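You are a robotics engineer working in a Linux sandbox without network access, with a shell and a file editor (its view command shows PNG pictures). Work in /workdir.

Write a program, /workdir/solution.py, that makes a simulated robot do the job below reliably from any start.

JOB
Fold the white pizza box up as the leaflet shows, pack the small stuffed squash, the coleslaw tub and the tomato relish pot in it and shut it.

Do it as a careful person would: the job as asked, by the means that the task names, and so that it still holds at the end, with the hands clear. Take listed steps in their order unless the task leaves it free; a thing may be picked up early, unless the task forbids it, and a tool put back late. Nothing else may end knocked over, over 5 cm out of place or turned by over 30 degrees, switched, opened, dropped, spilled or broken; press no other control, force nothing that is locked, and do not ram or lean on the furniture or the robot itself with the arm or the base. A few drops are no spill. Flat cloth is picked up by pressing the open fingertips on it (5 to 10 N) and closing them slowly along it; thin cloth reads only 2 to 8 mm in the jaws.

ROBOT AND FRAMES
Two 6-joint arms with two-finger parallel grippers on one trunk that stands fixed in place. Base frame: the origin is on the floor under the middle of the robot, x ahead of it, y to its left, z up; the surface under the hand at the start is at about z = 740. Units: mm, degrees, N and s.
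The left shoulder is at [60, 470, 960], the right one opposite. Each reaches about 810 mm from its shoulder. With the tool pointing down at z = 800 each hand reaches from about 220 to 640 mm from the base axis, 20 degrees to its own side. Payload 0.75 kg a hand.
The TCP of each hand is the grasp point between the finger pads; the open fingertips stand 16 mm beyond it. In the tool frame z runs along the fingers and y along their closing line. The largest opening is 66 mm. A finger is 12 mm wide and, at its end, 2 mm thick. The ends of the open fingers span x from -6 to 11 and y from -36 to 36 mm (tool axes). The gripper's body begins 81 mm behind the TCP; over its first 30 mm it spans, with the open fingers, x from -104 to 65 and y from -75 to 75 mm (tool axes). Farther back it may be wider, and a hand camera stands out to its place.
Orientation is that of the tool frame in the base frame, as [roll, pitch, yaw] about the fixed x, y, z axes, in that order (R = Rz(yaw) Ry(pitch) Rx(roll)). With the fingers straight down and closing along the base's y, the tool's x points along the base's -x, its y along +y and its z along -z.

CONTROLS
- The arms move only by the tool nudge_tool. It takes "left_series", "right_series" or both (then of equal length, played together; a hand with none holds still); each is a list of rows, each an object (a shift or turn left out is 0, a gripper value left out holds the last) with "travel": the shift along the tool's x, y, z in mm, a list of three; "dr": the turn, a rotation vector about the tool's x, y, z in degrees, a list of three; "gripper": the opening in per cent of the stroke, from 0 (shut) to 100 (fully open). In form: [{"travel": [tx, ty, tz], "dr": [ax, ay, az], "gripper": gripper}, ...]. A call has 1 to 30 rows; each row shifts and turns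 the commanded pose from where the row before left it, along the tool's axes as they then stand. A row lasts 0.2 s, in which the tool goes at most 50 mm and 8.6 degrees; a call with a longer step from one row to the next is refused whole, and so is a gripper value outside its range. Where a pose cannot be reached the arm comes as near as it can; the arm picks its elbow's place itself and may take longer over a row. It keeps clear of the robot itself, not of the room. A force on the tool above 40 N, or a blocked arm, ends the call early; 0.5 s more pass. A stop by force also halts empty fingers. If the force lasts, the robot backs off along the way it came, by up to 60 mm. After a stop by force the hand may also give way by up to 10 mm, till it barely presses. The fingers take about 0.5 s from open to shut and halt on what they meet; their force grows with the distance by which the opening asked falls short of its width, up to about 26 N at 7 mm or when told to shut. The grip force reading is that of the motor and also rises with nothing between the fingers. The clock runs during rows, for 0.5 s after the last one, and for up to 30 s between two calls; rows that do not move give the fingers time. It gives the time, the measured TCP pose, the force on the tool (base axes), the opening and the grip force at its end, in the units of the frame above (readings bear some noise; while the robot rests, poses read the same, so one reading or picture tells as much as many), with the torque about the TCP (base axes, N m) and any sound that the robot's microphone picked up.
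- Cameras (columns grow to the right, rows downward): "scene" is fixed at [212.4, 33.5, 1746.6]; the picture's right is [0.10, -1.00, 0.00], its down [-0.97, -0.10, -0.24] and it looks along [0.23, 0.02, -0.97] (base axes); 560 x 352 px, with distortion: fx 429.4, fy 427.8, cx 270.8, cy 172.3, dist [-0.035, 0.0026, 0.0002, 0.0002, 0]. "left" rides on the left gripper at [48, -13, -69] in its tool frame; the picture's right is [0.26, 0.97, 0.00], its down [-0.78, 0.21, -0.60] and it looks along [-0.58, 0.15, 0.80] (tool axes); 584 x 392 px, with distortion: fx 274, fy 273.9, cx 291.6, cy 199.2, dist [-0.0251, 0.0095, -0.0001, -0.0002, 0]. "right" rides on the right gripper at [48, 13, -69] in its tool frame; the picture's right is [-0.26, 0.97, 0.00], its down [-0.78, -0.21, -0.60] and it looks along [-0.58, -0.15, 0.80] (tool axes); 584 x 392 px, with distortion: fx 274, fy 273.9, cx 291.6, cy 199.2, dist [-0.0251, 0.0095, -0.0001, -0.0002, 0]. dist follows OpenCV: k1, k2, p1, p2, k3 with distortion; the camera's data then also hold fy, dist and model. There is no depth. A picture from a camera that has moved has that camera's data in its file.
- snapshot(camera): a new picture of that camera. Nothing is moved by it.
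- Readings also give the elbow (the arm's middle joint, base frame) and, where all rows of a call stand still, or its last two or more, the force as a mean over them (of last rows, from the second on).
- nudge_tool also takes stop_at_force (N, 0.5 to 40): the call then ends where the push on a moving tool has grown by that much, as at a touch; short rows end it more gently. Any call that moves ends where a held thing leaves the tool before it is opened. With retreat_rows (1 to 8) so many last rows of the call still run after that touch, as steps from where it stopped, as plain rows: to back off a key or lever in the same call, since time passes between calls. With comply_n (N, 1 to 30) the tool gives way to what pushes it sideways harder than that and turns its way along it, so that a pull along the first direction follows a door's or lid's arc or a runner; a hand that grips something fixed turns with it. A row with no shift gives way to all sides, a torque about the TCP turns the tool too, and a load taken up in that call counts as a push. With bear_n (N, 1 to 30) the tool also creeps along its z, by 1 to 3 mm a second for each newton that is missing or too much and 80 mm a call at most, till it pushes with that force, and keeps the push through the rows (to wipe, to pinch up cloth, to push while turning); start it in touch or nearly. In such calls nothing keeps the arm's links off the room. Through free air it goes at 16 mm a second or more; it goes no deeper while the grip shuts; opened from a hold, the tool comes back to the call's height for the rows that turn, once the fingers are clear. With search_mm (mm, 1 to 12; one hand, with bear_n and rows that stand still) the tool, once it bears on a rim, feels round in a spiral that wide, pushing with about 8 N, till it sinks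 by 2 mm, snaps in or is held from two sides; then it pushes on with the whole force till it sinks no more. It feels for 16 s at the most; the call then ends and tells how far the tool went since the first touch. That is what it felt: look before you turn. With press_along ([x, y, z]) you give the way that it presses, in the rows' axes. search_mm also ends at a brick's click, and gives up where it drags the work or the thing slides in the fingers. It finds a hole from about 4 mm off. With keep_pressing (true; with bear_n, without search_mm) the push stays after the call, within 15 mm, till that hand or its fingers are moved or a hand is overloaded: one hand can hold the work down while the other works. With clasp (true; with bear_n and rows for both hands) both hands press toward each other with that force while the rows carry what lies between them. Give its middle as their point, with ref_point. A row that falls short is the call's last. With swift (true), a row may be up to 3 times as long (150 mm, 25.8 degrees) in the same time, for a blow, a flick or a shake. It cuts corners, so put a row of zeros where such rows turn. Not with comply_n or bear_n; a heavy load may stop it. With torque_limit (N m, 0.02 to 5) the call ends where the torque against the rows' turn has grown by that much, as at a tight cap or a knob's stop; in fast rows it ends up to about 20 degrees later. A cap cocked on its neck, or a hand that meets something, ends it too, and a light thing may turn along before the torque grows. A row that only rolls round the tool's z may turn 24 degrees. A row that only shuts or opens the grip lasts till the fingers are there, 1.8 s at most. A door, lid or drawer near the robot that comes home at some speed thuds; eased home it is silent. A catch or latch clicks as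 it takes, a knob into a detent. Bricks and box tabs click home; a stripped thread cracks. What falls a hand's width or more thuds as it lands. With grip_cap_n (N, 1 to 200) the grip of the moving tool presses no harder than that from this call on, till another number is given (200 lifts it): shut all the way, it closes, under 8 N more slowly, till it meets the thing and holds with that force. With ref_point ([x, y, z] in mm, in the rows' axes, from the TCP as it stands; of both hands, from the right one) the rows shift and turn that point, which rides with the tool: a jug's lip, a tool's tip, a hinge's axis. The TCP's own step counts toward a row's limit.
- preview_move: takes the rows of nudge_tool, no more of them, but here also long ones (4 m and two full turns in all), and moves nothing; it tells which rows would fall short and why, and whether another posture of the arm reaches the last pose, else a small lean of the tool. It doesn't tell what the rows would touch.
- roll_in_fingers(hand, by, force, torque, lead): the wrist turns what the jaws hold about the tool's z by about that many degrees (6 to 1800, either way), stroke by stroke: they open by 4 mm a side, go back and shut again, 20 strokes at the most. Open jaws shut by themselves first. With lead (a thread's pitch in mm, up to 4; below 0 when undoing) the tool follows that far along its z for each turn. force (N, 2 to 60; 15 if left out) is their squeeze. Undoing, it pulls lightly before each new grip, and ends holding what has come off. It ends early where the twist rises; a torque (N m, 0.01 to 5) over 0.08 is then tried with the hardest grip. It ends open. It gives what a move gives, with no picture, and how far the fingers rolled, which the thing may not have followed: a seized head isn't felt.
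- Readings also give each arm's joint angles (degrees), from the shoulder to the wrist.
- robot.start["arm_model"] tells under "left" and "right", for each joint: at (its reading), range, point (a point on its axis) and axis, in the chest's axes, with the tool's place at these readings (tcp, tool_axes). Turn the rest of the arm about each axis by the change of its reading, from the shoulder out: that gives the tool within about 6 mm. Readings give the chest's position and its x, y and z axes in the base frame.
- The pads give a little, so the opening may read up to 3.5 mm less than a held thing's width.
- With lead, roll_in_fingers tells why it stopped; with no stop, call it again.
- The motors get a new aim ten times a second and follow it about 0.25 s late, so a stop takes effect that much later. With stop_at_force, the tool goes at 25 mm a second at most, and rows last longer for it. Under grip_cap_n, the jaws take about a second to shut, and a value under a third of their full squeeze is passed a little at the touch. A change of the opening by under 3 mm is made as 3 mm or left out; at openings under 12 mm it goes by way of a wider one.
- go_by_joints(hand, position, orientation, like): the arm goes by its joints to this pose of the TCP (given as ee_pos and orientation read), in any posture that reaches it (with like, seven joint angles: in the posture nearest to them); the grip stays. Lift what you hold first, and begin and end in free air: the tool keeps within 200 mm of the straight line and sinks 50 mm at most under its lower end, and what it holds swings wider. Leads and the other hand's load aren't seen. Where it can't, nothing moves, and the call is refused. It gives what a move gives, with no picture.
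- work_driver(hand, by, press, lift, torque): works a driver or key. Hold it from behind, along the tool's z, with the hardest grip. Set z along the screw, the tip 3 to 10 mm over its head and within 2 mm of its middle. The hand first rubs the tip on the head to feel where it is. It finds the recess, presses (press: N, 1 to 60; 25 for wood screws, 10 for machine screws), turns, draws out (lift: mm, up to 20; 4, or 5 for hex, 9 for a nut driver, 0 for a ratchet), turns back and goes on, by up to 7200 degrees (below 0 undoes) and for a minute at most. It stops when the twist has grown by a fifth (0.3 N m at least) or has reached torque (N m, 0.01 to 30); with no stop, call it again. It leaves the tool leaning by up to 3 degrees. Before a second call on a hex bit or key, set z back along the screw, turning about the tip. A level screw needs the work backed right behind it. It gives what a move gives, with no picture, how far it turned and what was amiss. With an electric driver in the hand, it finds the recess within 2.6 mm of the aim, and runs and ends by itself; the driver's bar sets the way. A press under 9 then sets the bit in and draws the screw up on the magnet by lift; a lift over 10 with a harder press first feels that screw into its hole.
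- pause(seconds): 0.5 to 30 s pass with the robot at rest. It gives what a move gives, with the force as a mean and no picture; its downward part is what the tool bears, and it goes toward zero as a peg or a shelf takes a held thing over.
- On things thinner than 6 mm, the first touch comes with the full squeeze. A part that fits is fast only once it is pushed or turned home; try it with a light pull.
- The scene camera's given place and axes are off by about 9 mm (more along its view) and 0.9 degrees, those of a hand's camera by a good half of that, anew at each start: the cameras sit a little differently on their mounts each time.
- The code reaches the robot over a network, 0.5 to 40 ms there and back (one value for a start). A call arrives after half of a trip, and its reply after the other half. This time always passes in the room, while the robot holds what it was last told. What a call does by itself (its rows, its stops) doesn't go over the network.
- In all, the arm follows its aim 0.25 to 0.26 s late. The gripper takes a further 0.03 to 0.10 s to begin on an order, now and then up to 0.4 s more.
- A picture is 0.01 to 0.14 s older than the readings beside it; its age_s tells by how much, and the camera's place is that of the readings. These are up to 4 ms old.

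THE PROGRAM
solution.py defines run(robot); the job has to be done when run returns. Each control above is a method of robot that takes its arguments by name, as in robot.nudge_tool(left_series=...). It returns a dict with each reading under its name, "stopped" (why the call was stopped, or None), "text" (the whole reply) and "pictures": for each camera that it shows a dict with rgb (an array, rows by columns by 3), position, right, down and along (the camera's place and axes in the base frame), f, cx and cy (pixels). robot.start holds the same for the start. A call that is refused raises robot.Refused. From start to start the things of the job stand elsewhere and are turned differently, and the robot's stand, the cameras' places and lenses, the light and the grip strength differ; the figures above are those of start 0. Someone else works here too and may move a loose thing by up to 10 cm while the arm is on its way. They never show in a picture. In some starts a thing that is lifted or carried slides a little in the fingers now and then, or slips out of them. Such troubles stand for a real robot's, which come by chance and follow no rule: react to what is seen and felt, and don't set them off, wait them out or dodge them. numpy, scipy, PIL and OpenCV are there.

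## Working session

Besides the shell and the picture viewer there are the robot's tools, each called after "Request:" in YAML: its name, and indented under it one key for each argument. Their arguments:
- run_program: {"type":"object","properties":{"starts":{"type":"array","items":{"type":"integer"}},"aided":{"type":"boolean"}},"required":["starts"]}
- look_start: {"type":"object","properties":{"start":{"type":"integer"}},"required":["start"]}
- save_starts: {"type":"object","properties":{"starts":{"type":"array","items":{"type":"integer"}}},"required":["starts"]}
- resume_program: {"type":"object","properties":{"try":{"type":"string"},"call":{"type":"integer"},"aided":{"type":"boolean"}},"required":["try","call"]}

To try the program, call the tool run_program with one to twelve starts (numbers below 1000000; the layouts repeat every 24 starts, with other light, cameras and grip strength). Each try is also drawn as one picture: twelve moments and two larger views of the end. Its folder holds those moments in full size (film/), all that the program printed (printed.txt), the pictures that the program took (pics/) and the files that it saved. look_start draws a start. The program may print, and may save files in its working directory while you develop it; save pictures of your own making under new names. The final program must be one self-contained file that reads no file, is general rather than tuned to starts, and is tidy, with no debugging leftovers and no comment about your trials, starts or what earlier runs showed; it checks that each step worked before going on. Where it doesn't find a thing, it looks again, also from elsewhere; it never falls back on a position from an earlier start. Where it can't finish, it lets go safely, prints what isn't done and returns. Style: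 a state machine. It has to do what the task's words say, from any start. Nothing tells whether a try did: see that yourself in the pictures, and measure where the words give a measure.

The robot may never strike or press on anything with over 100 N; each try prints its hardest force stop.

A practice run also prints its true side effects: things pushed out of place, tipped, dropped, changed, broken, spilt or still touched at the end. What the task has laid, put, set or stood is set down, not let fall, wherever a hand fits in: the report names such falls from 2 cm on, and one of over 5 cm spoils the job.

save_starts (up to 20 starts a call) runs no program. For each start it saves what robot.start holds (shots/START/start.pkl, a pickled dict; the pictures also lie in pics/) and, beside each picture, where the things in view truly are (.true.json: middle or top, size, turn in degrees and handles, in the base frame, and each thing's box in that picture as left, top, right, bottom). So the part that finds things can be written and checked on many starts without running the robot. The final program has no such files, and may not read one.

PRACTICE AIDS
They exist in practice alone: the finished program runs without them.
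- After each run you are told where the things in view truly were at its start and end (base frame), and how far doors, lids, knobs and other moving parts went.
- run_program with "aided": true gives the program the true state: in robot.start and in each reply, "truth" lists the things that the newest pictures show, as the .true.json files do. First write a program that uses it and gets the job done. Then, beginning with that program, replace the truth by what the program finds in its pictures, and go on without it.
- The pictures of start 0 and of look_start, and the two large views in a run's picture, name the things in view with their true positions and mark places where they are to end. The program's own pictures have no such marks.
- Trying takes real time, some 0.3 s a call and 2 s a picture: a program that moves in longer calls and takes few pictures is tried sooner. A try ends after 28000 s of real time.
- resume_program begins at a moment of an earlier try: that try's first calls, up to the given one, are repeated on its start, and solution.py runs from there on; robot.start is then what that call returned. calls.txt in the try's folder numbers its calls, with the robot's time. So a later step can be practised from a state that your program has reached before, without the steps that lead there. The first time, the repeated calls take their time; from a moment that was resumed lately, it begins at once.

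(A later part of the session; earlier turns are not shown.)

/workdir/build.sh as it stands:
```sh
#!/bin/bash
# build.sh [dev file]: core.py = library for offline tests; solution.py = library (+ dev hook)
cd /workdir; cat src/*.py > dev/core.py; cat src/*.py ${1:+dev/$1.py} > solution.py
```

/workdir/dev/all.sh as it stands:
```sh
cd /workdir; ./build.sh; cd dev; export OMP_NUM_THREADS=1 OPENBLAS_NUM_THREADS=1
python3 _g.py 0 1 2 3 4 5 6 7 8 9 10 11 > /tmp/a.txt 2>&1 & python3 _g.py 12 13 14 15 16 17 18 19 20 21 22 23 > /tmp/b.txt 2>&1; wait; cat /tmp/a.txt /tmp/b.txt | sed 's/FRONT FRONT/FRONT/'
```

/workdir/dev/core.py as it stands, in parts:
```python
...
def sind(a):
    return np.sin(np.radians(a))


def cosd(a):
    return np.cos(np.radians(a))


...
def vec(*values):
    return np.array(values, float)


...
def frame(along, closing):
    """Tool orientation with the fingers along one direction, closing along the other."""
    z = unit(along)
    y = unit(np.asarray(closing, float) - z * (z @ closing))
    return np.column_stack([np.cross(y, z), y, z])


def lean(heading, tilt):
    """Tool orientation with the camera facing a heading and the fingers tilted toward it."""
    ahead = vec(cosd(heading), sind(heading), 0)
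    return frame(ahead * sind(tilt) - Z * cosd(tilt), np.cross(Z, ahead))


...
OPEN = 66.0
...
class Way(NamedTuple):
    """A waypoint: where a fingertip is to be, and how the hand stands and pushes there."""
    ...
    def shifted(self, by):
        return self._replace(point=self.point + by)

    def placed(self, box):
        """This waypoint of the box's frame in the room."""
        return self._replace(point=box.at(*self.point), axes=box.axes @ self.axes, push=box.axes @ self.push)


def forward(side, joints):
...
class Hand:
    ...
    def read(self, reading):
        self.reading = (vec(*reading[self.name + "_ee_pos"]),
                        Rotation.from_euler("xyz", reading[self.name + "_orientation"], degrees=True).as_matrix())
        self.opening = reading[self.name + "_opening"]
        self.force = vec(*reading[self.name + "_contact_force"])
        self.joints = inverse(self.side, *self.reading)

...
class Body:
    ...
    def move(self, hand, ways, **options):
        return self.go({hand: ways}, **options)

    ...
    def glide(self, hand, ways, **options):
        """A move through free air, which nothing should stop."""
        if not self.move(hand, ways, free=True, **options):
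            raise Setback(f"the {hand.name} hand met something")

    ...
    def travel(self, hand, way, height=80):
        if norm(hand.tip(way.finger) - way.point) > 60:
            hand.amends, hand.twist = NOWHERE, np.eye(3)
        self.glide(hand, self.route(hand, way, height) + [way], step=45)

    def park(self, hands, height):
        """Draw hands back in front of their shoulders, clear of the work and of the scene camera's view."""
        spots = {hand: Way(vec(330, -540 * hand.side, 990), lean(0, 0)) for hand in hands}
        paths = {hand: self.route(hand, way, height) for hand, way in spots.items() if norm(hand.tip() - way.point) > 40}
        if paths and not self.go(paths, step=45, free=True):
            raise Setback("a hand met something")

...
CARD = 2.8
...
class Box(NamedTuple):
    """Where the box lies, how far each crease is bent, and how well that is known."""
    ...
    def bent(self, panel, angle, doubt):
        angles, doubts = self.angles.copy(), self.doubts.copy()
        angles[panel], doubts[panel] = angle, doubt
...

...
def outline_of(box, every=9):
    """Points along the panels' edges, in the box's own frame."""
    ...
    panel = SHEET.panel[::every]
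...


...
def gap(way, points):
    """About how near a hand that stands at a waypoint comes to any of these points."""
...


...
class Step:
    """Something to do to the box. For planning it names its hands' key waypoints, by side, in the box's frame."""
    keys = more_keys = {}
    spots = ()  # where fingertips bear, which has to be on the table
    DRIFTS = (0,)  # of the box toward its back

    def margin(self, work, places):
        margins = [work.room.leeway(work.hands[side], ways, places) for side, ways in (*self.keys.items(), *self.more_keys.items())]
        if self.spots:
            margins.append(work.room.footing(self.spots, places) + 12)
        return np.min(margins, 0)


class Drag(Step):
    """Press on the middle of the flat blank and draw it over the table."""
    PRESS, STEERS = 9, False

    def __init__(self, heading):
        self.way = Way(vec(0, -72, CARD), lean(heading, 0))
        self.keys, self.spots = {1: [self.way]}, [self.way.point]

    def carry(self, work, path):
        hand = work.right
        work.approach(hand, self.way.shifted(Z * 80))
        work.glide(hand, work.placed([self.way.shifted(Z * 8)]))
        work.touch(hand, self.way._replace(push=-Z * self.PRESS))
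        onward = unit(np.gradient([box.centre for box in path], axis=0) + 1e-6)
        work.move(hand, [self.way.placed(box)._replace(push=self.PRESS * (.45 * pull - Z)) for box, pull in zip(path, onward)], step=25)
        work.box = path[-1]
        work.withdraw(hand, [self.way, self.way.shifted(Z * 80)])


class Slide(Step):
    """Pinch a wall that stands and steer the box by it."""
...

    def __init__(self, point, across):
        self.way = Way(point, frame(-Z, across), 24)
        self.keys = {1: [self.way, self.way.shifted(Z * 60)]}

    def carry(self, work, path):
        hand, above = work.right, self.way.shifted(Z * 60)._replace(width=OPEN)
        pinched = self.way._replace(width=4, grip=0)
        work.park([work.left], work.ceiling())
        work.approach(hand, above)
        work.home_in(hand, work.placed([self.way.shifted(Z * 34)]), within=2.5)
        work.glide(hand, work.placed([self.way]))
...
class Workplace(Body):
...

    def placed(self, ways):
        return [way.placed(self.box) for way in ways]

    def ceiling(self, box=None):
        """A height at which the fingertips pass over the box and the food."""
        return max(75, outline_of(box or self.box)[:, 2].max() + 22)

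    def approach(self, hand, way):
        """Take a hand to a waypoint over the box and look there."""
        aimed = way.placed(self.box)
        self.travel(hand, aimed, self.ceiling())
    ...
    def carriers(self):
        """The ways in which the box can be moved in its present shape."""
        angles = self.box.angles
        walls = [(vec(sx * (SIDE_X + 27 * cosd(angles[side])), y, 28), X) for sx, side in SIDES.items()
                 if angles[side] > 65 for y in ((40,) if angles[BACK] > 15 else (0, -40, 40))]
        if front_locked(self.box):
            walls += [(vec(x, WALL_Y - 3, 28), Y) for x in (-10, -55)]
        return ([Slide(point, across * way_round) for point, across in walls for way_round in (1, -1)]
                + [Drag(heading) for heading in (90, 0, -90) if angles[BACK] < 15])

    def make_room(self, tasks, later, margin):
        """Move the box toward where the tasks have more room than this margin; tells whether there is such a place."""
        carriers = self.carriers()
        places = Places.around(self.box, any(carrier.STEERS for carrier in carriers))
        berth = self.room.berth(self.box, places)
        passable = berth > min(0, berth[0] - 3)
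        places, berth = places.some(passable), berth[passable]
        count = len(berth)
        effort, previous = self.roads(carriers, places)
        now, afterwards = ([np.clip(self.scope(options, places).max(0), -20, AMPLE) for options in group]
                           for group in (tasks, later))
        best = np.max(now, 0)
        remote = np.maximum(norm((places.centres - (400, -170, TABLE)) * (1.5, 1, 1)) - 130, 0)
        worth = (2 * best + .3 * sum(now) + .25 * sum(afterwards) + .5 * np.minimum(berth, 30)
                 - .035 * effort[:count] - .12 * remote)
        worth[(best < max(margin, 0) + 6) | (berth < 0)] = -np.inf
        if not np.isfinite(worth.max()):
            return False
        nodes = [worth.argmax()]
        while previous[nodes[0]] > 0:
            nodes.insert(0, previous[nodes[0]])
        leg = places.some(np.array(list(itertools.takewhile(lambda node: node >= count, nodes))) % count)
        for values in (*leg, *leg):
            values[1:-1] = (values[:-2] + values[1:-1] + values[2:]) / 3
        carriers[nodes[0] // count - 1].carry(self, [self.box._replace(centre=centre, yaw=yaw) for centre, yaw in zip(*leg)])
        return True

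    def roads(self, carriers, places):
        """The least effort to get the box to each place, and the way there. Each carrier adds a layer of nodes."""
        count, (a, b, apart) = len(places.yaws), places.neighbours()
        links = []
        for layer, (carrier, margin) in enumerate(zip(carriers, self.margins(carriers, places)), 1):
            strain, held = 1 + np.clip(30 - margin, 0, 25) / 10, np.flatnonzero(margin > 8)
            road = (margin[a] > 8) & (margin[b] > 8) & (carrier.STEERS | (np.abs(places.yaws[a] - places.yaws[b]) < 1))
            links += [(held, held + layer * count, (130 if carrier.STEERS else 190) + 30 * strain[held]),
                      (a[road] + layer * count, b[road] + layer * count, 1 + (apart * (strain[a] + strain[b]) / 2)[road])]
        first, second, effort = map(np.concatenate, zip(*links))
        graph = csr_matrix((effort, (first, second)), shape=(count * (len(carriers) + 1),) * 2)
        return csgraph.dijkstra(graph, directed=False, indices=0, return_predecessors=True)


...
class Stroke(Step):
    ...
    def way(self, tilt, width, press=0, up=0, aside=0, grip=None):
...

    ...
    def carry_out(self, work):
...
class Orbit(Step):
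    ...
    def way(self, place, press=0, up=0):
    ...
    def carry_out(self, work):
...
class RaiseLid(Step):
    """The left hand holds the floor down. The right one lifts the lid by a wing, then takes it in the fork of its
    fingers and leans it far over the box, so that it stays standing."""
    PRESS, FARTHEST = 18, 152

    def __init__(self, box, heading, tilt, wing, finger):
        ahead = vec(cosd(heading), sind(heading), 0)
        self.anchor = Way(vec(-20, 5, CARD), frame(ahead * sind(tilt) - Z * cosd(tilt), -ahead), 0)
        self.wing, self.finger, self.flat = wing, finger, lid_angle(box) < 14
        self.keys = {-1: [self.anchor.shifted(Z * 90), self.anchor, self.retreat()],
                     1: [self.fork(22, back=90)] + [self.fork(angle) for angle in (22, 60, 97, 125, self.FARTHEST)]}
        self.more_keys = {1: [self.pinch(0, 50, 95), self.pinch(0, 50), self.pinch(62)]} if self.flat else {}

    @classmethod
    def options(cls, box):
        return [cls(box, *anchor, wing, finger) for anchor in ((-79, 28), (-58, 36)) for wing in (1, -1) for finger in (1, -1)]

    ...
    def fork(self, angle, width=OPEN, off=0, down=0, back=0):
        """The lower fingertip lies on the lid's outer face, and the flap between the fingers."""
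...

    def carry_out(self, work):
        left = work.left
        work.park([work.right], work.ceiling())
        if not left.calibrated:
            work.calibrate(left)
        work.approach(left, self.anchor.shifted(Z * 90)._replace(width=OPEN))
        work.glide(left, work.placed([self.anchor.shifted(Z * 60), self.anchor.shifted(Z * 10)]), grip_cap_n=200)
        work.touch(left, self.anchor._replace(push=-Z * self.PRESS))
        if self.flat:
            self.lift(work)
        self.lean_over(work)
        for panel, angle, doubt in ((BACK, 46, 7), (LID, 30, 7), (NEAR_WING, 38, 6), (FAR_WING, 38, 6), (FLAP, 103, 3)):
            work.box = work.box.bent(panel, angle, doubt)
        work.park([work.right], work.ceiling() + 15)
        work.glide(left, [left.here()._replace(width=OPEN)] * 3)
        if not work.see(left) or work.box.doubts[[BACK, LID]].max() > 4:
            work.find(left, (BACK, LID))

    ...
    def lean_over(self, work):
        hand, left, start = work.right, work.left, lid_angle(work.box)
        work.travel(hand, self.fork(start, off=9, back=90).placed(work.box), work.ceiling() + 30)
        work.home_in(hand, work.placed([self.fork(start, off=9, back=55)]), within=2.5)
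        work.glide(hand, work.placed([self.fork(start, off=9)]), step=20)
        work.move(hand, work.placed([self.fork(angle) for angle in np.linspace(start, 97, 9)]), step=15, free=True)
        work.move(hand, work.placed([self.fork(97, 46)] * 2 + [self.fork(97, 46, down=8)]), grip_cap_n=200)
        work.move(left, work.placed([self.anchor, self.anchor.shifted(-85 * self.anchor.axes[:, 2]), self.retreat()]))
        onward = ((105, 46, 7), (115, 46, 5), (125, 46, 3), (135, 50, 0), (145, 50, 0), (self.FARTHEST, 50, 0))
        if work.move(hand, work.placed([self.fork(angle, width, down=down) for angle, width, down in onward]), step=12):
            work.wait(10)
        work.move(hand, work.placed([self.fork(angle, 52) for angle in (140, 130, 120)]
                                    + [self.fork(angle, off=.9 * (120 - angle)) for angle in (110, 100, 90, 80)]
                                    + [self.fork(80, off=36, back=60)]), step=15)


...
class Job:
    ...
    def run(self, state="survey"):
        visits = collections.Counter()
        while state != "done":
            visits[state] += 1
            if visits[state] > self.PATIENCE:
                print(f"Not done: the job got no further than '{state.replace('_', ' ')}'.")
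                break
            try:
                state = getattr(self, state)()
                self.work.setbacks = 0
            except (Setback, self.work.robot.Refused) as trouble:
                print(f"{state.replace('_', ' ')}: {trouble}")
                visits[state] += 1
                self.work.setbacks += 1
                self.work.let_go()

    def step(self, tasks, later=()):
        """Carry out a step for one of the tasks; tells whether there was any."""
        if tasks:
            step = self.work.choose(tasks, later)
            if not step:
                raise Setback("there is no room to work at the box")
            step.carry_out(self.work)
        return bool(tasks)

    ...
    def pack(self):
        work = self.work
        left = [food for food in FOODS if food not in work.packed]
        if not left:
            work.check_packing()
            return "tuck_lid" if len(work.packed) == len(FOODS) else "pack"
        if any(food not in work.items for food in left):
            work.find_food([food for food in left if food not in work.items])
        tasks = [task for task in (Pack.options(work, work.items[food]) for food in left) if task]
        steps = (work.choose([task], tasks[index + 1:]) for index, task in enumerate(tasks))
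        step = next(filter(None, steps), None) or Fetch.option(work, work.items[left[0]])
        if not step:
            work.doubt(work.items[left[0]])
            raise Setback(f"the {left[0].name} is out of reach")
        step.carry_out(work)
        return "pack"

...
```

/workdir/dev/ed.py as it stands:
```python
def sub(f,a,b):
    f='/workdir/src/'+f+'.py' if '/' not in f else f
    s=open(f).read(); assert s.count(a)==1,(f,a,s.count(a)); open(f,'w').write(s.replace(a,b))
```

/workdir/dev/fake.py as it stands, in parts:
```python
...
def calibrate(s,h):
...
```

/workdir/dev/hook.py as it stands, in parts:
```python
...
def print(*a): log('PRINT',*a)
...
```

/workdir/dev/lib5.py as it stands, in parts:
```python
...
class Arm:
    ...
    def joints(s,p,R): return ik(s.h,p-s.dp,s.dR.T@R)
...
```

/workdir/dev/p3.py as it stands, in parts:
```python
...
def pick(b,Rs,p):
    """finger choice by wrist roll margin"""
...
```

```bash
cd /workdir/dev; cat > _t.py <<'E'
from core import *
for k in (27,18,1,11,28,29,8,37,9):
    for l in open('../runs/092_start%d/joints.txt'%k):
        f=l.split()
        if f[1]=='-1' and f[-1].startswith('touch'):
            q=np.array(f[4:10],float); t,a=forward(-1,q); print(k,f[0],np.round(np.degrees(np.arccos(-a[2,2])),1),t.round(),q.round()); break
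E
python3 _t.py; cat ../src/i_pack.py
```

```text
27 698 35.6 [444. -39. 756.] [47. 57. 65. 37. 34. 29.]
18 452 37.4 [ 373. -132.  758.] [61. 61. 56. 13. 26. 70.]
1 605 26.8 [384. -58. 754.] [54. 55. 65. 22. 39. 43.]
11 492 28.0 [407. -69. 758.] [52. 60. 54. 23. 45. 46.]
28 499 28.3 [432. -48. 759.] [49. 59. 55. 25. 45. 34.]
29 495 28.9 [ 317. -121.  758.] [64. 57. 60. 13. 35. 69.]
8 858 27.5 [ 359. -106.  755.] [60. 59. 56. 11. 38. 65.]
37 493 30.4 [ 331. -125.  762.] [64. 58. 59. 10. 34. 67.]
9 510 26.7 [ 308. -131.  754.] [65. 60. 54. 11. 40. 67.]


# ---------------------------------------------------------------- packing

class Food(NamedTuple):
    name: str
    width: float
    length: float
    height: float
    spot: tuple  # its place in the box
    likely: float  # the least score of a sighting

    @property
    def oblong(self):
        return self.length > self.width

    def packed(self):
        """The food in its place, in the box's frame."""
        return Item(self, vec(*self.spot, CARD), 90)


FOODS = [Food("relish pot", 42, 42, 30, (42, -42), .73), Food("coleslaw tub", 56, 56, 38, (42, 24), .73),
         Food("squash", 55, 123, 37, (-44, -7), .62)]


class Item(NamedTuple):
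    """A food where it stands: the middle of its foot, and the heading of its length."""
    food: Food
    foot: np.ndarray
    heading: float = 0
    score: float = 0

    def body(self):
        """Points round its top."""
        rim = Spotter.ROUND * vec(self.food.length, self.food.width, 0) / 2
        return self.foot + Z * self.food.height + rim @ about(2, self.heading).T

    def seated(self, level):
        return self._replace(foot=vec(*self.foot[:2], level))


class Spotter:
    """Finds a food by its rim: a pale lid on something darker, or yellow flesh on something less yellow."""

    ROUND = np.column_stack([cosd(np.arange(0, 360, 9)), sind(np.arange(0, 360, 9)), np.zeros(40)])
    # By how much a side faces the camera, how far below the top its silhouette runs.
    RIM, BELLY = ((-.1, .2), (0, 6)), ((.05, .4), (7.5, 17))
    POWER = .16

    def __init__(self, view, food):
        self.view, self.food = view, food
        red, green, blue = cv2.split(view.colour)
        pale = (blue > .78 * red) & (view.green < .9) & (blue > 40)
        yellow = (np.minimum(green, .8 * red) - blue) / (red + green + blue + 15)
        self.filling = ((blue < .55 * red) & (view.green < 0) if food.oblong else pale).astype("f4")
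        self.tone = np.clip(yellow / .06, 0, 5) if food.oblong else (
            np.log((blue + 15) / np.sqrt(red + 15)) / .18 - .6 * np.clip(view.green, 0, 2))

    def outline(self, feet, headings, every=1):
        """Points of the silhouette and their outward normals; on the camera's side it runs below the rim."""
        half, spins, power = vec(self.food.length, self.food.width, 2) / 2, about(2, -headings), self.POWER * self.food.oblong
        signs, sizes = np.sign(self.ROUND[::every]), np.abs(self.ROUND[::every])
        points, normals = (signs * sizes ** (1 - power) * half) @ spins, unit(signs * sizes ** (1 + power) / half) @ spins
        points = feet[:, None] + points + Z * self.food.height
        sight = self.view.eye - points
        facing = (normals * sight).sum(-1, keepdims=True) / np.maximum(sight[..., 2:], 1)
        return points - Z * np.interp(facing, *(self.BELLY if self.food.oblong else self.RIM)), normals

    def scores(self, feet, headings, slack, every=1):
        view = self.view
        points, normals = self.outline(feet, headings, every)
        slack = max(slack, 1.3 * norm(feet[0] - view.eye) / view.focal[0])
        inner, outer = (view.pixels(points + normals * step) for step in (-slack, slack))
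        step = np.tanh(view.sample(self.tone, inner) - view.sample(self.tone, outer))
        seen = 1 - view.sample(view.covered, inner)
        middle = points.mean(1, keepdims=True)
        filled = view.sample(self.filling, view.pixels(middle + .72 * (points - middle)))
        if not self.food.oblong:
            below = points[..., 2] < feet[:, 2:] + self.food.height - 4
            step = step - .8 * below * view.sample(self.filling, outer)
        return ((step - .6 * (1 - filled)) * seen + .15 * (1 - seen)).mean(1)

    def best(self, middle, reach, shunned=(), box=None):
        """The likeliest place within some reach of a point, away from the shunned ones and not behind the box."""
        view, food = self.view, self.food
        feet = middle + 4 * np.array([(x, y, 0) for x in range(-reach // 4, reach // 4 + 1) for y in range(-reach // 4, reach // 4 + 1)])
        for point in shunned:
            feet = feet[norm((feet - point)[:, :2]) > 25]
        tops = view.pixels(feet[:, None] + Z * food.height + self.ROUND[::7] * food.width / 4)
        feet = feet[view.sample(self.filling, tops).mean(1) > .7]
        if box and len(feet):
            sights = feet + Z * food.height - view.eye
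            feet = feet[SHEET.shades(box.frames(), view.eye, unit(sights))[0] > norm(sights)]
        if not len(feet):
            return Item(food, NOWHERE)
        headings = np.arange(0, 180, 10 if food.oblong else 180)
        scores = np.array([self.scores(feet, np.full(len(feet), heading), 4, 2) for heading in headings])
        items = []
        for _ in range(3):
            heading, foot = np.unravel_index(scores.argmax(), scores.shape)
            items.append(self.refine(feet[foot], headings[heading]))
            scores[:, norm(feet - feet[foot]) < 20] = -1
        return max(items, key=lambda item: item.score)

    def refine(self, foot, heading):
        """Climb to the best fit; from near by, the size also tells how far off it is."""
        sight = unit(foot + Z * self.food.height - self.view.eye)
        free = [X, Y, 2 * sight * (norm(foot - self.view.eye) < 350)]
        moves = np.array(list(itertools.product(*[(0, -1, 1)] * 3, (0, -1, 1) if self.food.oblong else (0,))))
        for pitch in (3, 3, 2, 2, 1.5, 1.5, 1, 1, 1, .5, .5):
            feet, headings = foot + pitch * moves[:, :3] @ free, heading + pitch * moves[:, 3]
            scores = self.scores(feet, headings, max(pitch, 1.2))
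            best = np.argmax(scores - .01 * np.maximum(np.abs(feet[:, 2] - TABLE - BOARD / 2) - BOARD, 0))
            foot, heading = feet[best], headings[best]
        return Item(self.food, foot, heading, self.scores(feet, headings, 2.5)[best])


class Grip(NamedTuple):
    """How a hand stands to hold a food: the camera's heading, the lean toward it, and the lean to the side."""
    side: int
    heading: float
    tilt: float
    roll: float = 0

    def way(self, item, back=0, up=0):
        axes = turn(vec(cosd(self.heading), sind(self.heading), 0) * self.roll) @ lean(self.heading, self.tilt)
        tcp = item.foot + Z * (item.food.height - 7 + up) - back * axes[:, 2]
        return Way(tcp + axes @ fingertip(0, 0), axes)

    def lookout(self, item):
        way = self.way(item, 42 + .27 * item.food.length)
        return way.shifted(way.axes[:, 0] * .24 * item.food.length)

    def awkwardness(self):
        return .35 * self.tilt + .6 * abs(self.roll)


class Pick(Step):
    """Take a food from above."""
    CARRY, SQUEEZE = 62, 5.5

    def __init__(self, item, pick):
        self.item, self.pick = item, pick

    @classmethod
    def grips(cls, work, item):
        """For each hand and lean, the best way to take a food where it stands, and the room it leaves."""
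        others = np.vstack([work.box.centre + outline_of(work.box, 2) @ work.box.axes.T,
                            *(other.body() for other in work.items.values() if other.food != item.food)])
        rolls = (0, 9, -9, 18, -18) if item.food.oblong else (0,)
        for (side, hand), tilt, roll in itertools.product(work.hands.items(), (0, 14, 21, 27, 38), rolls):
            bearing = atand(*(item.foot - SHOULDER[side])[1::-1])
            headings = item.heading + vec(0, 180) if item.food.oblong else bearing + vec(0, 20, -20, 45, -45, 75, -75)
            rooms = []
            for grip in (Grip(side, heading, tilt, roll) for heading in headings):
                ways = [grip.lookout(item), grip.way(item), grip.way(item, up=cls.CARRY)]
                room = min(work.room.leeway(hand, ways, Places(NOWHERE[None], vec(0)), low=False)[0], AMPLE - grip.awkwardness())
                if room > 5 and gap(ways[1], others) > 5:
                    rooms.append((grip, room))
            if rooms:
                yield max(rooms, key=lambda pair: pair[1])

    def aim(self, work, hand):
        """Look at the food from just above, and correct the grip."""
        food = self.item.food
        work.park([work.hands[-hand.side]], work.ceiling())
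        work.travel(hand, self.pick.lookout(self.item), self.CARRY + 30 if hand is work.left else work.ceiling())
        seen = work.spot(hand, self.item)
        if not seen:
            work.doubt(self.item)
            raise Setback(f"the {food.name} is not where it was")
        spin = (seen.heading - self.item.heading + 90) % 180 - 90 if food.oblong else 0
        if norm((seen.foot - self.item.foot)[:2]) > 20 or abs(spin) > 10:
            raise Setback(f"the {food.name} is not quite where it was")
        self.item, self.pick = seen, self.pick._replace(heading=self.pick.heading + spin)

    def take(self, work, hand):
        """Close on the food gently."""
        food, grasp = self.item.food, self.pick.way(self.item)
        work.home_in(hand, [self.pick.way(self.item, 36)])
        work.glide(hand, [grasp], step=12)
        work.move(hand, [grasp._replace(grip=0)] * 9, grip_cap_n=self.SQUEEZE + 1.5 * (not food.oblong))
        if abs(hand.opening - food.width + 2) > 6:
            raise Setback(f"the {food.name} is not between the fingers")

    def carry(self, work, hand, ways, **options):
        width = hand.opening
        if not work.move(hand, [way._replace(width=width, grip=0) for way in ways], free=True, **options) or hand.opening < width - 6:
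            work.lose(self.item.food)
            raise Setback(f"the {self.item.food.name} did not stay in the fingers")

    def set_down(self, work, hand, way):
        """Lower the food to where the hand stands at this waypoint, and let go of it."""
        self.carry(work, hand, [way.shifted(Z * up) for up in (7, 1)], step=5)
        work.move(hand, [way.shifted(Z)] * 3)


class Fetch(Pick):
    """Move a food that no hand can pack from where it stands to where the packed ones stood."""

    @classmethod
    def option(cls, work, item):
        astray = work.packed and norm((np.mean(list(work.packed.values()), 0) - item.foot)[:2]) > 40
        grips = list(cls.grips(work, item)) if astray else []
        return grips and cls(item, max(grips, key=lambda pair: pair[1] - .5 * abs(pair[0].roll))[0])

    def carry_out(self, work):
        hand = work.hands[self.pick.side]
        self.aim(work, hand)
        self.take(work, hand)
        shift = (np.mean(list(work.packed.values()), 0) - self.item.foot) * [1, 1, 0]
        if self.item.food.oblong:
            along = about(2, self.item.heading) @ X
            shift = along * np.clip(shift @ along, -135, 135)
        moved = self.item._replace(foot=self.item.foot + shift)
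        self.carry(work, hand, [self.pick.way(item, up=16) for item in (self.item, moved)], step=15)
        self.set_down(work, hand, self.pick.way(moved))
        work.items[moved.food] = moved
        work.glide(hand, [self.pick.way(moved, *off) for off in ((0, 30), (30, self.CARRY))], step=20)


class Pack(Pick):
    """Carry a food level just over the walls and set it down in its place."""

    def __init__(self, item, pick, heading, room):
        super().__init__(item, pick)
        self.place, self.room = pick._replace(heading=heading), room
        self.keys = {pick.side: [self.place.way(item.food.packed(), up=up) for up in (self.CARRY, 0)]}

    @classmethod
    def options(cls, work, item):
        obstacles = np.vstack([outline_of(work.box, 1), *(food.packed().body() for food in work.packed)])
        options = []
        for pick, room in cls.grips(work, item):
            for heading in (90, -90) if item.food.oblong else range(-170, 181, 20):
                place = pick._replace(heading=heading)
                if min(gap(place.way(item.food.packed(), *off), obstacles) for off in ((0, 0), (0, 30), (30, cls.CARRY))) > 6:
                    options.append(cls(item, pick, heading, room))
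        return options

    def spin(self, yaw):
        return wrap(self.place.heading + yaw - self.pick.heading)

    def margin(self, work, places):
        start, end = self.pick.way(self.item, up=self.CARRY), self.keys[self.pick.side][0]
        shares = vec(0, .33, .67, 1)
        tcps = start.tcp() + shares[:, None] * (places.at([end.tcp()]) - start.tcp())
        axes = about(2, shares * self.spin(places.yaws)[:, None]) @ start.axes
        return np.minimum(np.minimum(super().margin(work, places), work.hands[self.pick.side].spare(tcps, axes)), self.room)

    def over(self, box, share):
        """A waypoint on the way from where the food stood to its place."""
        start, end = self.item.seated(TABLE + CARD), box.at(*self.item.food.packed().foot)
        return self.pick._replace(heading=self.pick.heading + share * self.spin(box.yaw)).way(
            start._replace(foot=start.foot + share * (end - start.foot)), up=self.CARRY)

    def carry_out(self, work):
        hand, food, aimed = work.hands[self.pick.side], self.item.food, work.box
        self.aim(work, hand)
        self.take(work, hand)
        self.carry(work, hand, [self.over(aimed, share) for share in (0, .2, .4)], step=20)
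        if work.moved_meanwhile() and self.margin(work, Places.of(work.box))[0] < 0:
            self.carry(work, hand, [self.over(aimed, .2), self.over(aimed, 0), self.pick.way(self.item, up=14)], step=15)
            self.set_down(work, hand, self.pick.way(self.item))
            raise Setback("the box was not where it had been")
        there = self.place.way(food.packed()).placed(work.box)
        self.carry(work, hand, [*(self.over(work.box, share) for share in (.6, .8, 1)), there.shifted(Z * 14)], step=15)
        self.set_down(work, hand, there)
        work.packed[food] = work.items.pop(food).foot
        work.glide(hand, work.placed([self.place.way(food.packed(), *off) for off in ((0, 30), (30, self.CARRY))]), step=20)
```

```bash
cd /workdir/dev; cat > _t.py <<'E'
from core import *
b=Box(vec(0,0,0),0)
for p,a in ((1,89),(2,89),(3,89),(4,89),(5,97),(6,97),(7,89.5),(8,82),(9,97)): b=b.bent(p,a,1)
pts=outline_of(b,1); pts=pts[pts[:,2]>20]
for x,y in ((-20,5),(-20,-5),(20,5),(0,15),(40,5),(20,-20)):
  print(x,y)
  for tilt in (22,25,28,31,34,37):
    o=[]
    for heading in (-100,-90,-79,-70,-60,-50):
        ahead = vec(cosd(heading), sind(heading), 0)
        w = Way(vec(x,y, CARD), frame(ahead * sind(tilt) - Z * cosd(tilt), -ahead), 0)
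        o.append('%5.1f'%gap(w,pts))
    print('  ',tilt,*o)
E
python3 _t.py; sed -n 1,80p ../src/c_card.py
```

```text
-20 5
   22  -4.4  -5.5  -5.6  -3.3  -0.9   3.3
   25  -8.8  -9.8 -10.0  -7.8  -5.5  -1.8
   28 -13.1 -14.1 -14.3 -12.3 -10.1  -6.7
   31 -15.3 -16.1 -16.0 -14.8 -12.7 -10.1
   34 -14.9 -14.5 -15.2 -14.8 -14.1 -11.7
   37 -13.8 -12.7 -14.0 -15.1 -13.0 -12.5
-20 -5
   22   0.2  -1.0  -0.4   0.7   4.1   9.3
   25  -4.6  -5.7  -5.1  -4.2  -1.0   3.6
   28  -9.4 -10.4  -9.8  -9.1  -6.1  -1.8
   31 -10.9 -11.3 -11.1  -9.9  -7.8  -4.9
   34  -9.9  -8.9 -10.2 -10.5  -9.3  -8.5
   37  -8.6  -7.5  -9.5 -10.5 -13.0 -12.5
20 5
   22  -4.2  -5.8  -5.9  -3.4  -1.0   3.3
   25  -8.5 -10.2 -10.2  -7.8  -5.6  -1.8
   28 -12.8 -14.4 -14.5 -12.1 -10.2  -6.4
   31 -15.4 -16.4 -16.0 -14.6 -12.9 -10.2
   34 -15.0 -14.5 -15.3 -14.7 -13.9 -11.5
   37 -13.8 -12.7 -13.9 -14.1 -12.7 -12.8
0 15
   22  -9.4 -10.1  -9.8  -8.3  -6.4  -2.6
   25 -13.4 -14.0 -13.7 -12.3 -10.6  -7.1
   28 -17.3 -17.8 -17.5 -16.4 -14.7 -11.6
   31 -20.1 -21.0 -20.8 -19.4 -17.3 -14.9
   34 -20.1 -20.1 -19.9 -19.2 -18.3 -16.6
   37 -19.3 -18.7 -19.4 -18.4 -16.9 -15.7
40 5
   22  -5.4  -5.1  -4.7  -4.4  -1.5   3.4
   25  -9.7  -9.3  -9.0  -8.8  -6.2  -1.7
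   28 -14.0 -13.6 -13.3 -13.3 -10.9  -6.7
   31 -15.7 -15.8 -15.7 -15.1 -12.7  -9.8
   34 -14.7 -14.5 -15.2 -15.2 -13.3 -12.1
   37 -15.3 -14.6 -14.0 -13.6 -13.2 -12.6
20 -20
   22   6.7   5.6   7.3   9.0  12.1  18.3
   25   1.3   0.2   1.9   3.4   6.2  12.0
   28  -3.8  -4.6  -3.4  -1.9   0.6   5.8
   31  -4.1  -3.9  -4.1  -4.1  -3.7   1.6
   34  -8.3  -8.1  -8.3  -8.3  -8.0  -3.7
   37 -12.5 -12.0 -12.4 -12.9 -12.0  -9.4


# ---------------------------------------------------------------- the box

CARD = 2.8
SIDE_X, WALL_Y, EAR_Y, WALL = 101.5, 86.6, 83.3, 49.0
LID_X, LID_LENGTH = 97.3, 163.1
(BASE, NEAR_SIDE, FAR_SIDE, NEAR_FRONT_EAR, FAR_FRONT_EAR, NEAR_BACK_EAR, FAR_BACK_EAR,
 FRONT, TOP, INNER, BACK, LID, NEAR_WING, FAR_WING, FLAP) = range(15)
SIDES = {-1: NEAR_SIDE, 1: FAR_SIDE}
WINGS = {-1: NEAR_WING, 1: FAR_WING}
EARS = {(-1, 1): NEAR_FRONT_EAR, (1, 1): FAR_FRONT_EAR, (-1, -1): NEAR_BACK_EAR, (1, -1): FAR_BACK_EAR}


class Panel(NamedTuple):
    """A panel of the flat blank: x points away from the robot and y to the front wall."""
    parent: int
    crease: np.ndarray
    out: np.ndarray
    outline: np.ndarray


def blank():
    def panel(parent, crease, out, outline, sx=1):
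        flip = vec(sx, 1, 1)
        return Panel(parent, vec(*crease, CARD / 2) * flip, out * flip, (np.array(outline) * flip[:2])[::sx])

    def strip(near, near_y, far, far_y):
        return [(near, near_y), (far, far_y), (-far, far_y), (-near, near_y)]

    def pair(parent, crease, out, outline):
        return [panel(parent[sx] if isinstance(parent, dict) else parent, crease, out, outline, sx)
                for sx in (-1, 1)]

    return [
        panel(BASE, (0, 0), X, strip(SIDE_X, -WALL_Y, SIDE_X, WALL_Y)),
        *pair(BASE, (SIDE_X, 0), X, [(SIDE_X, -EAR_Y), (150.1, -EAR_Y), (150.1, EAR_Y), (SIDE_X, EAR_Y)]),
        *pair(SIDES, (126, EAR_Y), Y, [(104.4, EAR_Y), (148.2, EAR_Y), (148.2, 122), (138.2, 142.4), (104.4, 142.4)]),
        *pair(SIDES, (126, -EAR_Y), -Y,
              [(104.4, -140.1), (138.3, -140.1), (148.2, -120), (148.2, -EAR_Y), (104.4, -EAR_Y)]),
        panel(BASE, (0, WALL_Y), Y, strip(SIDE_X, WALL_Y, SIDE_X, 135.6)),
        panel(FRONT, (0, 135.6), Y, strip(98.5, 135.6, 98.1, 142.4)),
        panel(TOP, (0, 142.4), Y, strip(98.1, 142.4, 95.7, 188.6)),
        panel(BASE, (0, -WALL_Y), -Y, strip(SIDE_X, -135.6, SIDE_X, -WALL_Y)),
        panel(BACK, (0, -135.6), -Y, strip(LID_X, -298.7, LID_X, -135.6)),
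        *pair(LID, (LID_X, -232), X, [(LID_X, -292), (137.5, -276), (137.5, -186.5), (128.5, -169.5), (121, -158),
                                      (113, -149.5), (105, -144.5), (LID_X, -142.6)]),
        panel(LID, (0, -298.7), -Y, strip(80.4, -339.2, 92, -298.7))]


PANELS = blank()
TABS = [np.array([(39, 188.6), (73, 188.6), (73, 191.5), (39, 191.5)])[::sx] * (sx, 1) for sx in (-1, 1)]
SLOTS = [np.array([(38, 77), (38, 81.5), (74, 81.5), (74, 77)])[::sx] * (sx, 1) for sx in (-1, 1)]


def carried_by():
    """Which panels (rows) each crease (columns) carries."""
    table = np.eye(len(PANELS))
    for index, panel in enumerate(PANELS):
        table[index] = np.maximum(table[index], table[panel.parent])
    table[:, BASE] = 0
    return table


CARRIED = carried_by()


class Box(NamedTuple):
    """Where the box lies, how far each crease is bent, and how well that is known."""
    centre: np.ndarray
    yaw: float
    angles: np.ndarray = np.zeros(len(PANELS))
    doubts: np.ndarray = np.full(len(PANELS), .7)

    @property
    def axes(self):
        return about(2, self.yaw)

    def at(self, *point):
        return self.centre + self.axes @ vec(*point)
```

```bash
cd /workdir/dev; cat > _f.py <<'E'
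from ed import sub
sub('f_work','''    PRESS, STEERS = 9, False

    def __init__(self, heading):
        self.way = Way(vec(0, -72, CARD), lean(heading, 0))
        self.keys, self.spots = {1: [self.way]}, [self.way.point]
''','''    PRESS, STEERS = 9, False

    def __init__(self, heading, tilt=0):
        self.way, self.effort = Way(vec(0, -72, CARD), lean(heading, tilt)), 190 + 10 * tilt
        self.keys, self.spots = {1: [self.way]}, [self.way.point]
''')
sub('f_work','''    def __init__(self, point, across):
        self.way = Way(point, frame(-Z, across), 24)
        self.keys = {1: [self.way, self.way.shifted(Z * 60)]}

    def carry(self, work, path):
        hand, above = work.right, self.way.shifted(Z * 60)._replace(width=OPEN)
        pinched = self.way._replace(width=4, grip=0)
        work.park([work.left], work.ceiling())
        work.approach(hand, above)
''','''    def __init__(self, side, point, across):
        self.side, self.way, self.effort = side, Way(point, frame(-Z, across), 24), 130 if side > 0 else 500
        self.keys = {side: [self.way, self.way.shifted(Z * 60)]}

    def carry(self, work, path):
        hand, above = work.enlist(self.side), self.way.shifted(Z * 60)._replace(width=OPEN)
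        pinched = self.way._replace(width=4, grip=0)
        work.approach(hand, above)
''')
sub('f_work','''        hand = work.right
        work.approach(hand, self.way.shifted(Z * 80))
        work.glide(hand, work.placed([self.way.shifted(Z * 8)]))''','''        hand = work.enlist(1)
        work.approach(hand, self.way.shifted(Z * 80))
        work.glide(hand, work.placed([self.way.shifted(Z * 8)]))''')
sub('f_work','''    def placed(self, ways):
        return [way.placed(self.box) for way in ways]
''','''    def placed(self, ways):
        return [way.placed(self.box) for way in ways]

    def enlist(self, side):
        """A hand, calibrated, with the other one out of its way."""
        self.park([self.hands[-side]], self.ceiling())
        if not self.hands[side].calibrated:
            self.calibrate(self.hands[side])
        return self.hands[side]
''')
sub('f_work','''        return ([Slide(point, across * way_round) for point, across in walls for way_round in (1, -1)]
                + [Drag(heading) for heading in (90, 0, -90) if angles[BACK] < 15])''',
'''        slides = [Slide(side, point, across * way_round) for side in self.hands for point, across in walls for way_round in (1, -1)]
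        return slides + [Drag(heading) for heading in (90, 0, -90) if angles[BACK] < 15] + [Drag(45, 33)] * (not walls)''')
sub('f_work','''(130 if carrier.STEERS else 190) + 30 * strain[held]''','''carrier.effort + 30 * strain[held]''')
sub('h_lid','''        left = work.left
        work.park([work.right], work.ceiling())
        if not left.calibrated:
            work.calibrate(left)
''','''        left = work.enlist(-1)
''')
sub('h_lid','''    PRESS, FARTHEST = 18, 152

    def __init__(self, box, heading, tilt, wing, finger):
        ahead = vec(cosd(heading), sind(heading), 0)
        self.anchor = Way(vec(-20, 5, CARD),''','''    PRESS, FARTHEST = 19, 152
    ANCHORS = (5, -79, 27), (16, -62, 26), (14, -80, 33)  # place, heading and tilt at which the hand clears the front wall

    def __init__(self, box, y, heading, tilt, wing, finger):
        ahead = vec(cosd(heading), sind(heading), 0)
        self.anchor = Way(vec(-20, y, CARD),''')
sub('h_lid','''for anchor in ((-79, 28), (-58, 36)) for''','''for anchor in cls.ANCHORS for''')
sub('h_lid','''        work.move(hand, work.placed([self.fork(97, 46)] * 2 + [self.fork(97, 46, down=8)]), grip_cap_n=200)
''','''        for more in (0, 3, 6):  # only a firm push toward its crease keeps the lid from shoving the box away
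            work.move(hand, work.placed([self.fork(97, 46)] * 2 * (not more) + [self.fork(97, 46, down=8 + more)]), grip_cap_n=200)
            if hand.force[2] > 7:
                break
''')
sub('h_lid','''        onward = ((105, 46, 7), (115, 46, 5), (125, 46, 3),''','''        onward = ((105, 46, 7 + more), (115, 46, 5 + .7 * more), (125, 46, 3 + .3 * more),''')
sub('j_main','''except (Setback, self.work.robot.Refused) as trouble:''','''except (Setback, self.work.robot.Refused, ValueError, cv2.error) as trouble:''')
sub('j_main','''            step.carry_out(self.work)
        return bool(tasks)''','''            if -1 not in step.keys:
                self.work.enlist(1)
            step.carry_out(self.work)
        return bool(tasks)''')
E
python3 _f.py; cat fake.py | head -80; cat _g.py
```

```text
# planner dry run with a perfect robot: fake.py [-v] starts...
from core import *
import core,pickle,sys,time,glob,json
np.set_printoptions(precision=0,suppress=True,linewidth=200)
class Robot:
    class Refused(Exception): pass
    def __init__(s,st):
        s.start=pickle.load(open(f'../shots/{st}/start.pkl','rb')); s.t=0; s.calls=0
        s.p={h:[vec(*s.start[h+'_ee_pos']),Rotation.from_euler('xyz',s.start[h+'_orientation'],degrees=True).as_matrix(),66.] for h in('left','right')}
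    def reply(s):
        r=dict(text='',stopped=None); s.calls+=1
        for h,(p,R,w) in s.p.items(): r.update({h+'_ee_pos':p,h+'_orientation':Rotation.from_matrix(R).as_euler('xyz',degrees=True),h+'_opening':w,h+'_contact_force':[0,0,0]})
        return r
    def pause(s,seconds): s.t+=seconds; return s.reply()
    def nudge_tool(s,**k):
        for h in s.p:
            for row in k.get(h+'_series',[]):
                p,R,w=s.p[h]; s.p[h]=[p+R@row['travel'],R@turn(row.get('dr',[0,0,0])),max(row['gripper']*.66,3) if 'gripper' in row else w]
        s.t+=.5+.2*max(len(v) for n,v in k.items() if n.endswith('series')); return s.reply()
core.COMPLIANCE[:]=0; core.BACKLASH[:]=1e-6
def see(s,hand,doubts=None): s.box=s.box._replace(doubts=np.full(15,1.)); s.robot.t+=1; return True
Workplace.see=see
def expect(s,panel,angle,beside=()):
    b=s.box; a=b.angles[panel]
    if panel in(1,2):
        angle=min(angle,83); b=b.moved(b.axes@X*(4 if panel==1 else -7))
    if panel==7: angle=min(angle,48); b=b.moved(b.axes@Y*-5)
    s.box=b.bent(panel,angle,1)
Workplace.expect=expect
core.Stroke.rock=lambda s,w:-2.4
_l=Lock.carry_out
def lock(s,w):
    _l(s,w)
Lock.carry_out=lock
Workplace.align=lambda s,h:None
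Workplace.moved_meanwhile=lambda s:False
Workplace.check_packing=lambda s:None
_pu=Lock.push_up
Lock.push_up=lambda s,w:(_pu(s,w),True)[1]
_fe=Lock.free_ears
Lock.free_ears=lambda s,w:(_fe(s,w),True)[1]
def decide(s,h,sh): s.box=sh[0]._replace(doubts=np.full(15,1.))
Workplace.decide=decide
def calibrate(s,h):
    n=len(list(s.viewpoints(h))); h.calibrated=True
    if n<5: OUT.append('views%d'%n)
Workplace.calibrate=calibrate
def find_food(s,foods):
    s.park(s.hands.values(),s.ceiling())
    for f in foods: s.items[f]=s.true[f]
Workplace.find_food=find_food
Workplace.spot=lambda s,h,i:s.items[i.food]
def take(s,w,h):
    w.glide(h,[s.pick.way(s.item)]); OUT.append('%s%s%d/%d'%(s.item.food.name[:2]+'F'*isinstance(s,Fetch),h.name[0].upper(),s.pick.tilt,s.pick.roll)); return 50
Pick.take=take
Pick.carry=lambda s,w,h,ways,**k:w.move(h,ways)
_seat=Lock.seat
def seat(s,w): _seat(s,w); return True
Lock.seat=seat
core.print=lambda *a:OUT.append('"%s"'%a[0][-34:]) if 'shut.' not in a[0] and not (OUT and OUT[-1][1:-1]==a[0][-34:]) else 0
V='-v' in sys.argv; OUT=[]
_c=Workplace.choose
def choose(s,t,l=()):
    st=_c(s,t,l)
    if not st: return st
    m=st.margin(s,Places.of(s.box))[0]; n=type(st).__name__[:4]+str(getattr(st,'crease',[''])[0])
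    if V: print('   ',n,'%.0f'%m,s.box.centre[:2],round(s.box.yaw))
    if m<25: OUT.append('%s!%.0f'%(n,m))
    return st
Workplace.choose=choose
for c in(Drag,Slide):
    def wrap_(f):
        def g(s,w,p): OUT.append('>%.0f,%.0f,%.0f'%(*p[-1].centre[:2],p[-1].yaw)); return f(s,w,p)
        return g
    c.carry=wrap_(c.carry)
for n,f in list(vars(Job).items()):
    if callable(f) and f.__code__.co_argcount==1 and n[0]!='_' and n!='locked':
        def w_(f,n):
            def g(s):
                if getattr(s,'now',0)!=n: s.now=n; OUT.append(n.split('_')[-1][:5].upper())
import sys,traceback
import fake
from fake import *
_lg=Workplace.let_go
def lg(s):
    tb=traceback.extract_tb(sys.exc_info()[2]); OUT.append('['+'<'.join('%s:%d'%(f.name,f.lineno) for f in tb[::-1][:6] if f.name not in('g','rows','_row','go','move'))+']'); raise SystemExit
Workplace.let_go=lg
for st in [int(a) for a in sys.argv[1:]] or range(24):
    OUT.clear(); t0=time.process_time(); job=setup(st); b=job.work.box
    try: job.run('raise_sides')
    except SystemExit: pass
    print(st,*OUT,'calls %d cpu %.0f'%(job.work.robot.calls,time.process_time()-t0))
```

```bash
cd /workdir/dev; cat > _f.py <<'E'
from ed import sub
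sub('j_main','''            if -1 not in step.keys:
                self.work.enlist(1)
            step.carry_out(self.work)''','''            self.work.enlist(step.side)
            step.carry_out(self.work)''')
sub('j_main','''        step.carry_out(work)
        return "pack"''','''        work.enlist(step.side)
        step.carry_out(work)
        return "pack"''')
sub('f_work','''    keys = more_keys = {}
''','''    side = 1  # of the hand that begins
    keys = more_keys = {}
''')
sub('f_work','''        hand = work.enlist(1)
''','''        hand = work.right
''')
sub('f_work','''work.enlist(self.side), self.way''','''work.hands[self.side], self.way''')
sub('f_work','''        """A hand, calibrated, with the other one out of its way."""
        self.park([self.hands[-side]], self.ceiling())
        if not self.hands[side].calibrated:
            self.calibrate(self.hands[side])
        return self.hands[side]
''','''        """Have a hand calibrated, and the other one out of its way."""
        self.park([self.hands[-side]], self.ceiling())
        if not self.hands[side].calibrated:
            self.calibrate(self.hands[side])
''')
sub('f_work','''        carriers[nodes[0] // count - 1].carry(self, [''','''        carrier = carriers[nodes[0] // count - 1]
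        self.enlist(carrier.side)
        carrier.carry(self, [''')
sub('h_lid','''        left = work.enlist(-1)
''','''        left = work.left
''')
sub('h_lid','''    PRESS, FARTHEST = 19, 152
''','''    side = -1
    PRESS, FARTHEST = 19, 152
''')
sub('i_pack','''        self.item, self.pick = item, pick

    @classmethod
    def grips''','''        self.item, self.pick, self.side = item, pick, pick.side

    @classmethod
    def grips''')
sub('i_pack','''        work.park([work.hands[-hand.side]], work.ceiling())
        work.travel(hand, self.pick.lookout''','''        work.travel(hand, self.pick.lookout''')
import re
s=open('../src/i_pack.py').read().replace('work.hands[self.pick.side]','work.hands[self.side]').replace('self.keys[self.pick.side]','self.keys[self.side]'); open('../src/i_pack.py','w').write(s)
E
python3 _f.py; sed -i "s/OUT.append('>%.0f,%.0f,%.0f'%(\*p/OUT.append('>'+'L'*(s.side<0)+'%.0f,%.0f,%.0f'%(*p/" fake.py; time bash all.sh 2>&1 | sed 's/.*FLAPS//' 
```

```text
 >447,-48,-25 LID PACK >L363,12,-95 reL0/0 coL14/0 sqL0/0 LID >387,-128,-55 LID HANDS calls 401 cpu 12
 >431,-333,21 LID >431,-73,11 PACK >395,-33,1 reL27/0 coL14/0 sqFL38/-18 sqL21/0 LID >431,-133,-59 LID HANDS calls 407 cpu 11
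 >379,3,-14 LID PACK reL21/0 coL14/0 sqL0/0 LID >403,-117,-54 LID HANDS calls 390 cpu 6
 >524,-108,-31 LID >416,-88,-11 PACK >356,12,-1 reL14/0 coL0/0 sqL0/0 LID >392,-108,-51 LID HANDS calls 396 cpu 15
 >446,-47,-27 >458,13,-7 LID >410,-87,-7 PACK reR38/0 >362,-7,13 coL0/0 sqL0/0 LID >386,-147,-67 LID HANDS calls 428 cpu 11
 >370,-294,42 LID >334,-134,2 PACK >322,-34,-8 reL14/0 coL14/0 sqL0/9 LID >370,-154,-68 LID HANDS calls 402 cpu 11
 >487,-158,-47 LID >415,-98,-7 PACK reR14/0 coR27/0 sqL27/0 LID >415,-138,-57 LID HANDS calls 391 cpu 8
 >446,-39,-21 >434,41,-1 LID >398,-59,-11 PACK >350,1,-11 reL14/0 coL14/0 sqL0/0 LID >362,-119,-61 LID HANDS calls 414 cpu 12
 >387,-342,30 LID >387,-122,0 PACK >315,-22,-90 reL0/0 coL14/0 sqL0/0 LID >351,-142,-60 LID HANDS calls 418 cpu 11
 >471,-131,-34 >339,-411,26 LID >351,-151,-4 PACK reR14/0 coR21/0 >339,-111,-4 sqL21/0 LID >363,-171,-64 LID HANDS calls 415 cpu 8
 >433,-66,-25 >445,-46,-5 LID PACK reR27/0 >373,-46,-5 coL14/0 sqL21/0 LID >349,-146,-65 LID HANDS calls 417 cpu 8
 >473,-56,-24 >521,-76,-24 LID >413,-76,-14 PACK >377,-16,-14 reL21/0 coL14/0 sqFL38/-9 sqL21/0 LID >401,-116,-54 LID HANDS calls 408 cpu 12
 >432,-365,20 LID >408,-125,0 PACK reR38/0 >408,-25,0 coL14/0 sqL21/0 LID >432,-125,-60 LID HANDS calls 398 cpu 10
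 >449,-70,13 >449,-70,3 LID >425,-90,13 PACK >353,10,23 reL14/0 coL0/0 sqL0/0 LID >413,-110,-57 LID HANDS calls 449 cpu 10
 >486,-116,-31 LID >390,-116,-11 PACK >330,-56,-11 reL21/0 coL14/0 sqL21/0 LID >378,-156,-61 LID HANDS calls 396 cpu 9
 >471,-88,0 LID PACK >387,32,10 reL14/0 coL0/0 sqL0/0 LID >447,-128,-60 LID HANDS calls 413 cpu 11
 >450,-53,-33 >462,-13,-13 LID >342,-93,-3 PACK >342,-13,-93 reL0/0 coL14/0 sqL0/0 LID >354,-73,-43 LID HANDS calls 408 cpu 10
 >416,-52,3 LID >380,-112,13 PACK >356,8,-97 reL0/0 coL14/0 sqL0/0 LID >392,-132,-67 LID HANDS calls 429 cpu 10
 >420,-393,19 LID >384,-153,-1 PACK reR14/0 coR27/0 sqFL21/-18 sqR21/0 LID >396,-173,-61 LID HANDS calls 398 cpu 7
 >383,-423,24 LID >371,-143,-6 PACK reR21/0 coR27/0 >359,-103,-6 sqL21/0 LID >371,-163,-66 LID HANDS calls 408 cpu 7
 >469,-84,-1 LID PACK >409,16,-1 reL21/0 coL14/0 sqL21/0 LID >433,-124,-61 LID HANDS calls 397 cpu 11
 >427,-30,-24 LID >451,-70,6 PACK >379,-10,-4 reL21/0 coL14/0 sqL0/0 LID >379,-150,-64 LID HANDS calls 432 cpu 10
 >318,-424,18 >342,-404,18 LID >318,-164,-2 PACK reR0/0 coR14/0 >330,-144,8 sqL27/0 LID >330,-204,-72 Clas!19 LID HANDS calls 443 cpu 8
 >464,-65,-32 LID >428,-65,8 PACK >428,-5,8 reL27/0 coL14/0 sqL21/0 LID >440,-125,-62 LID HANDS calls 414 cpu 12
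real	2m7.858s
user	3m58.120s
sys	0m4.422s
```

```bash
cd /workdir
./build.sh hook
```

```text
(no output)
```

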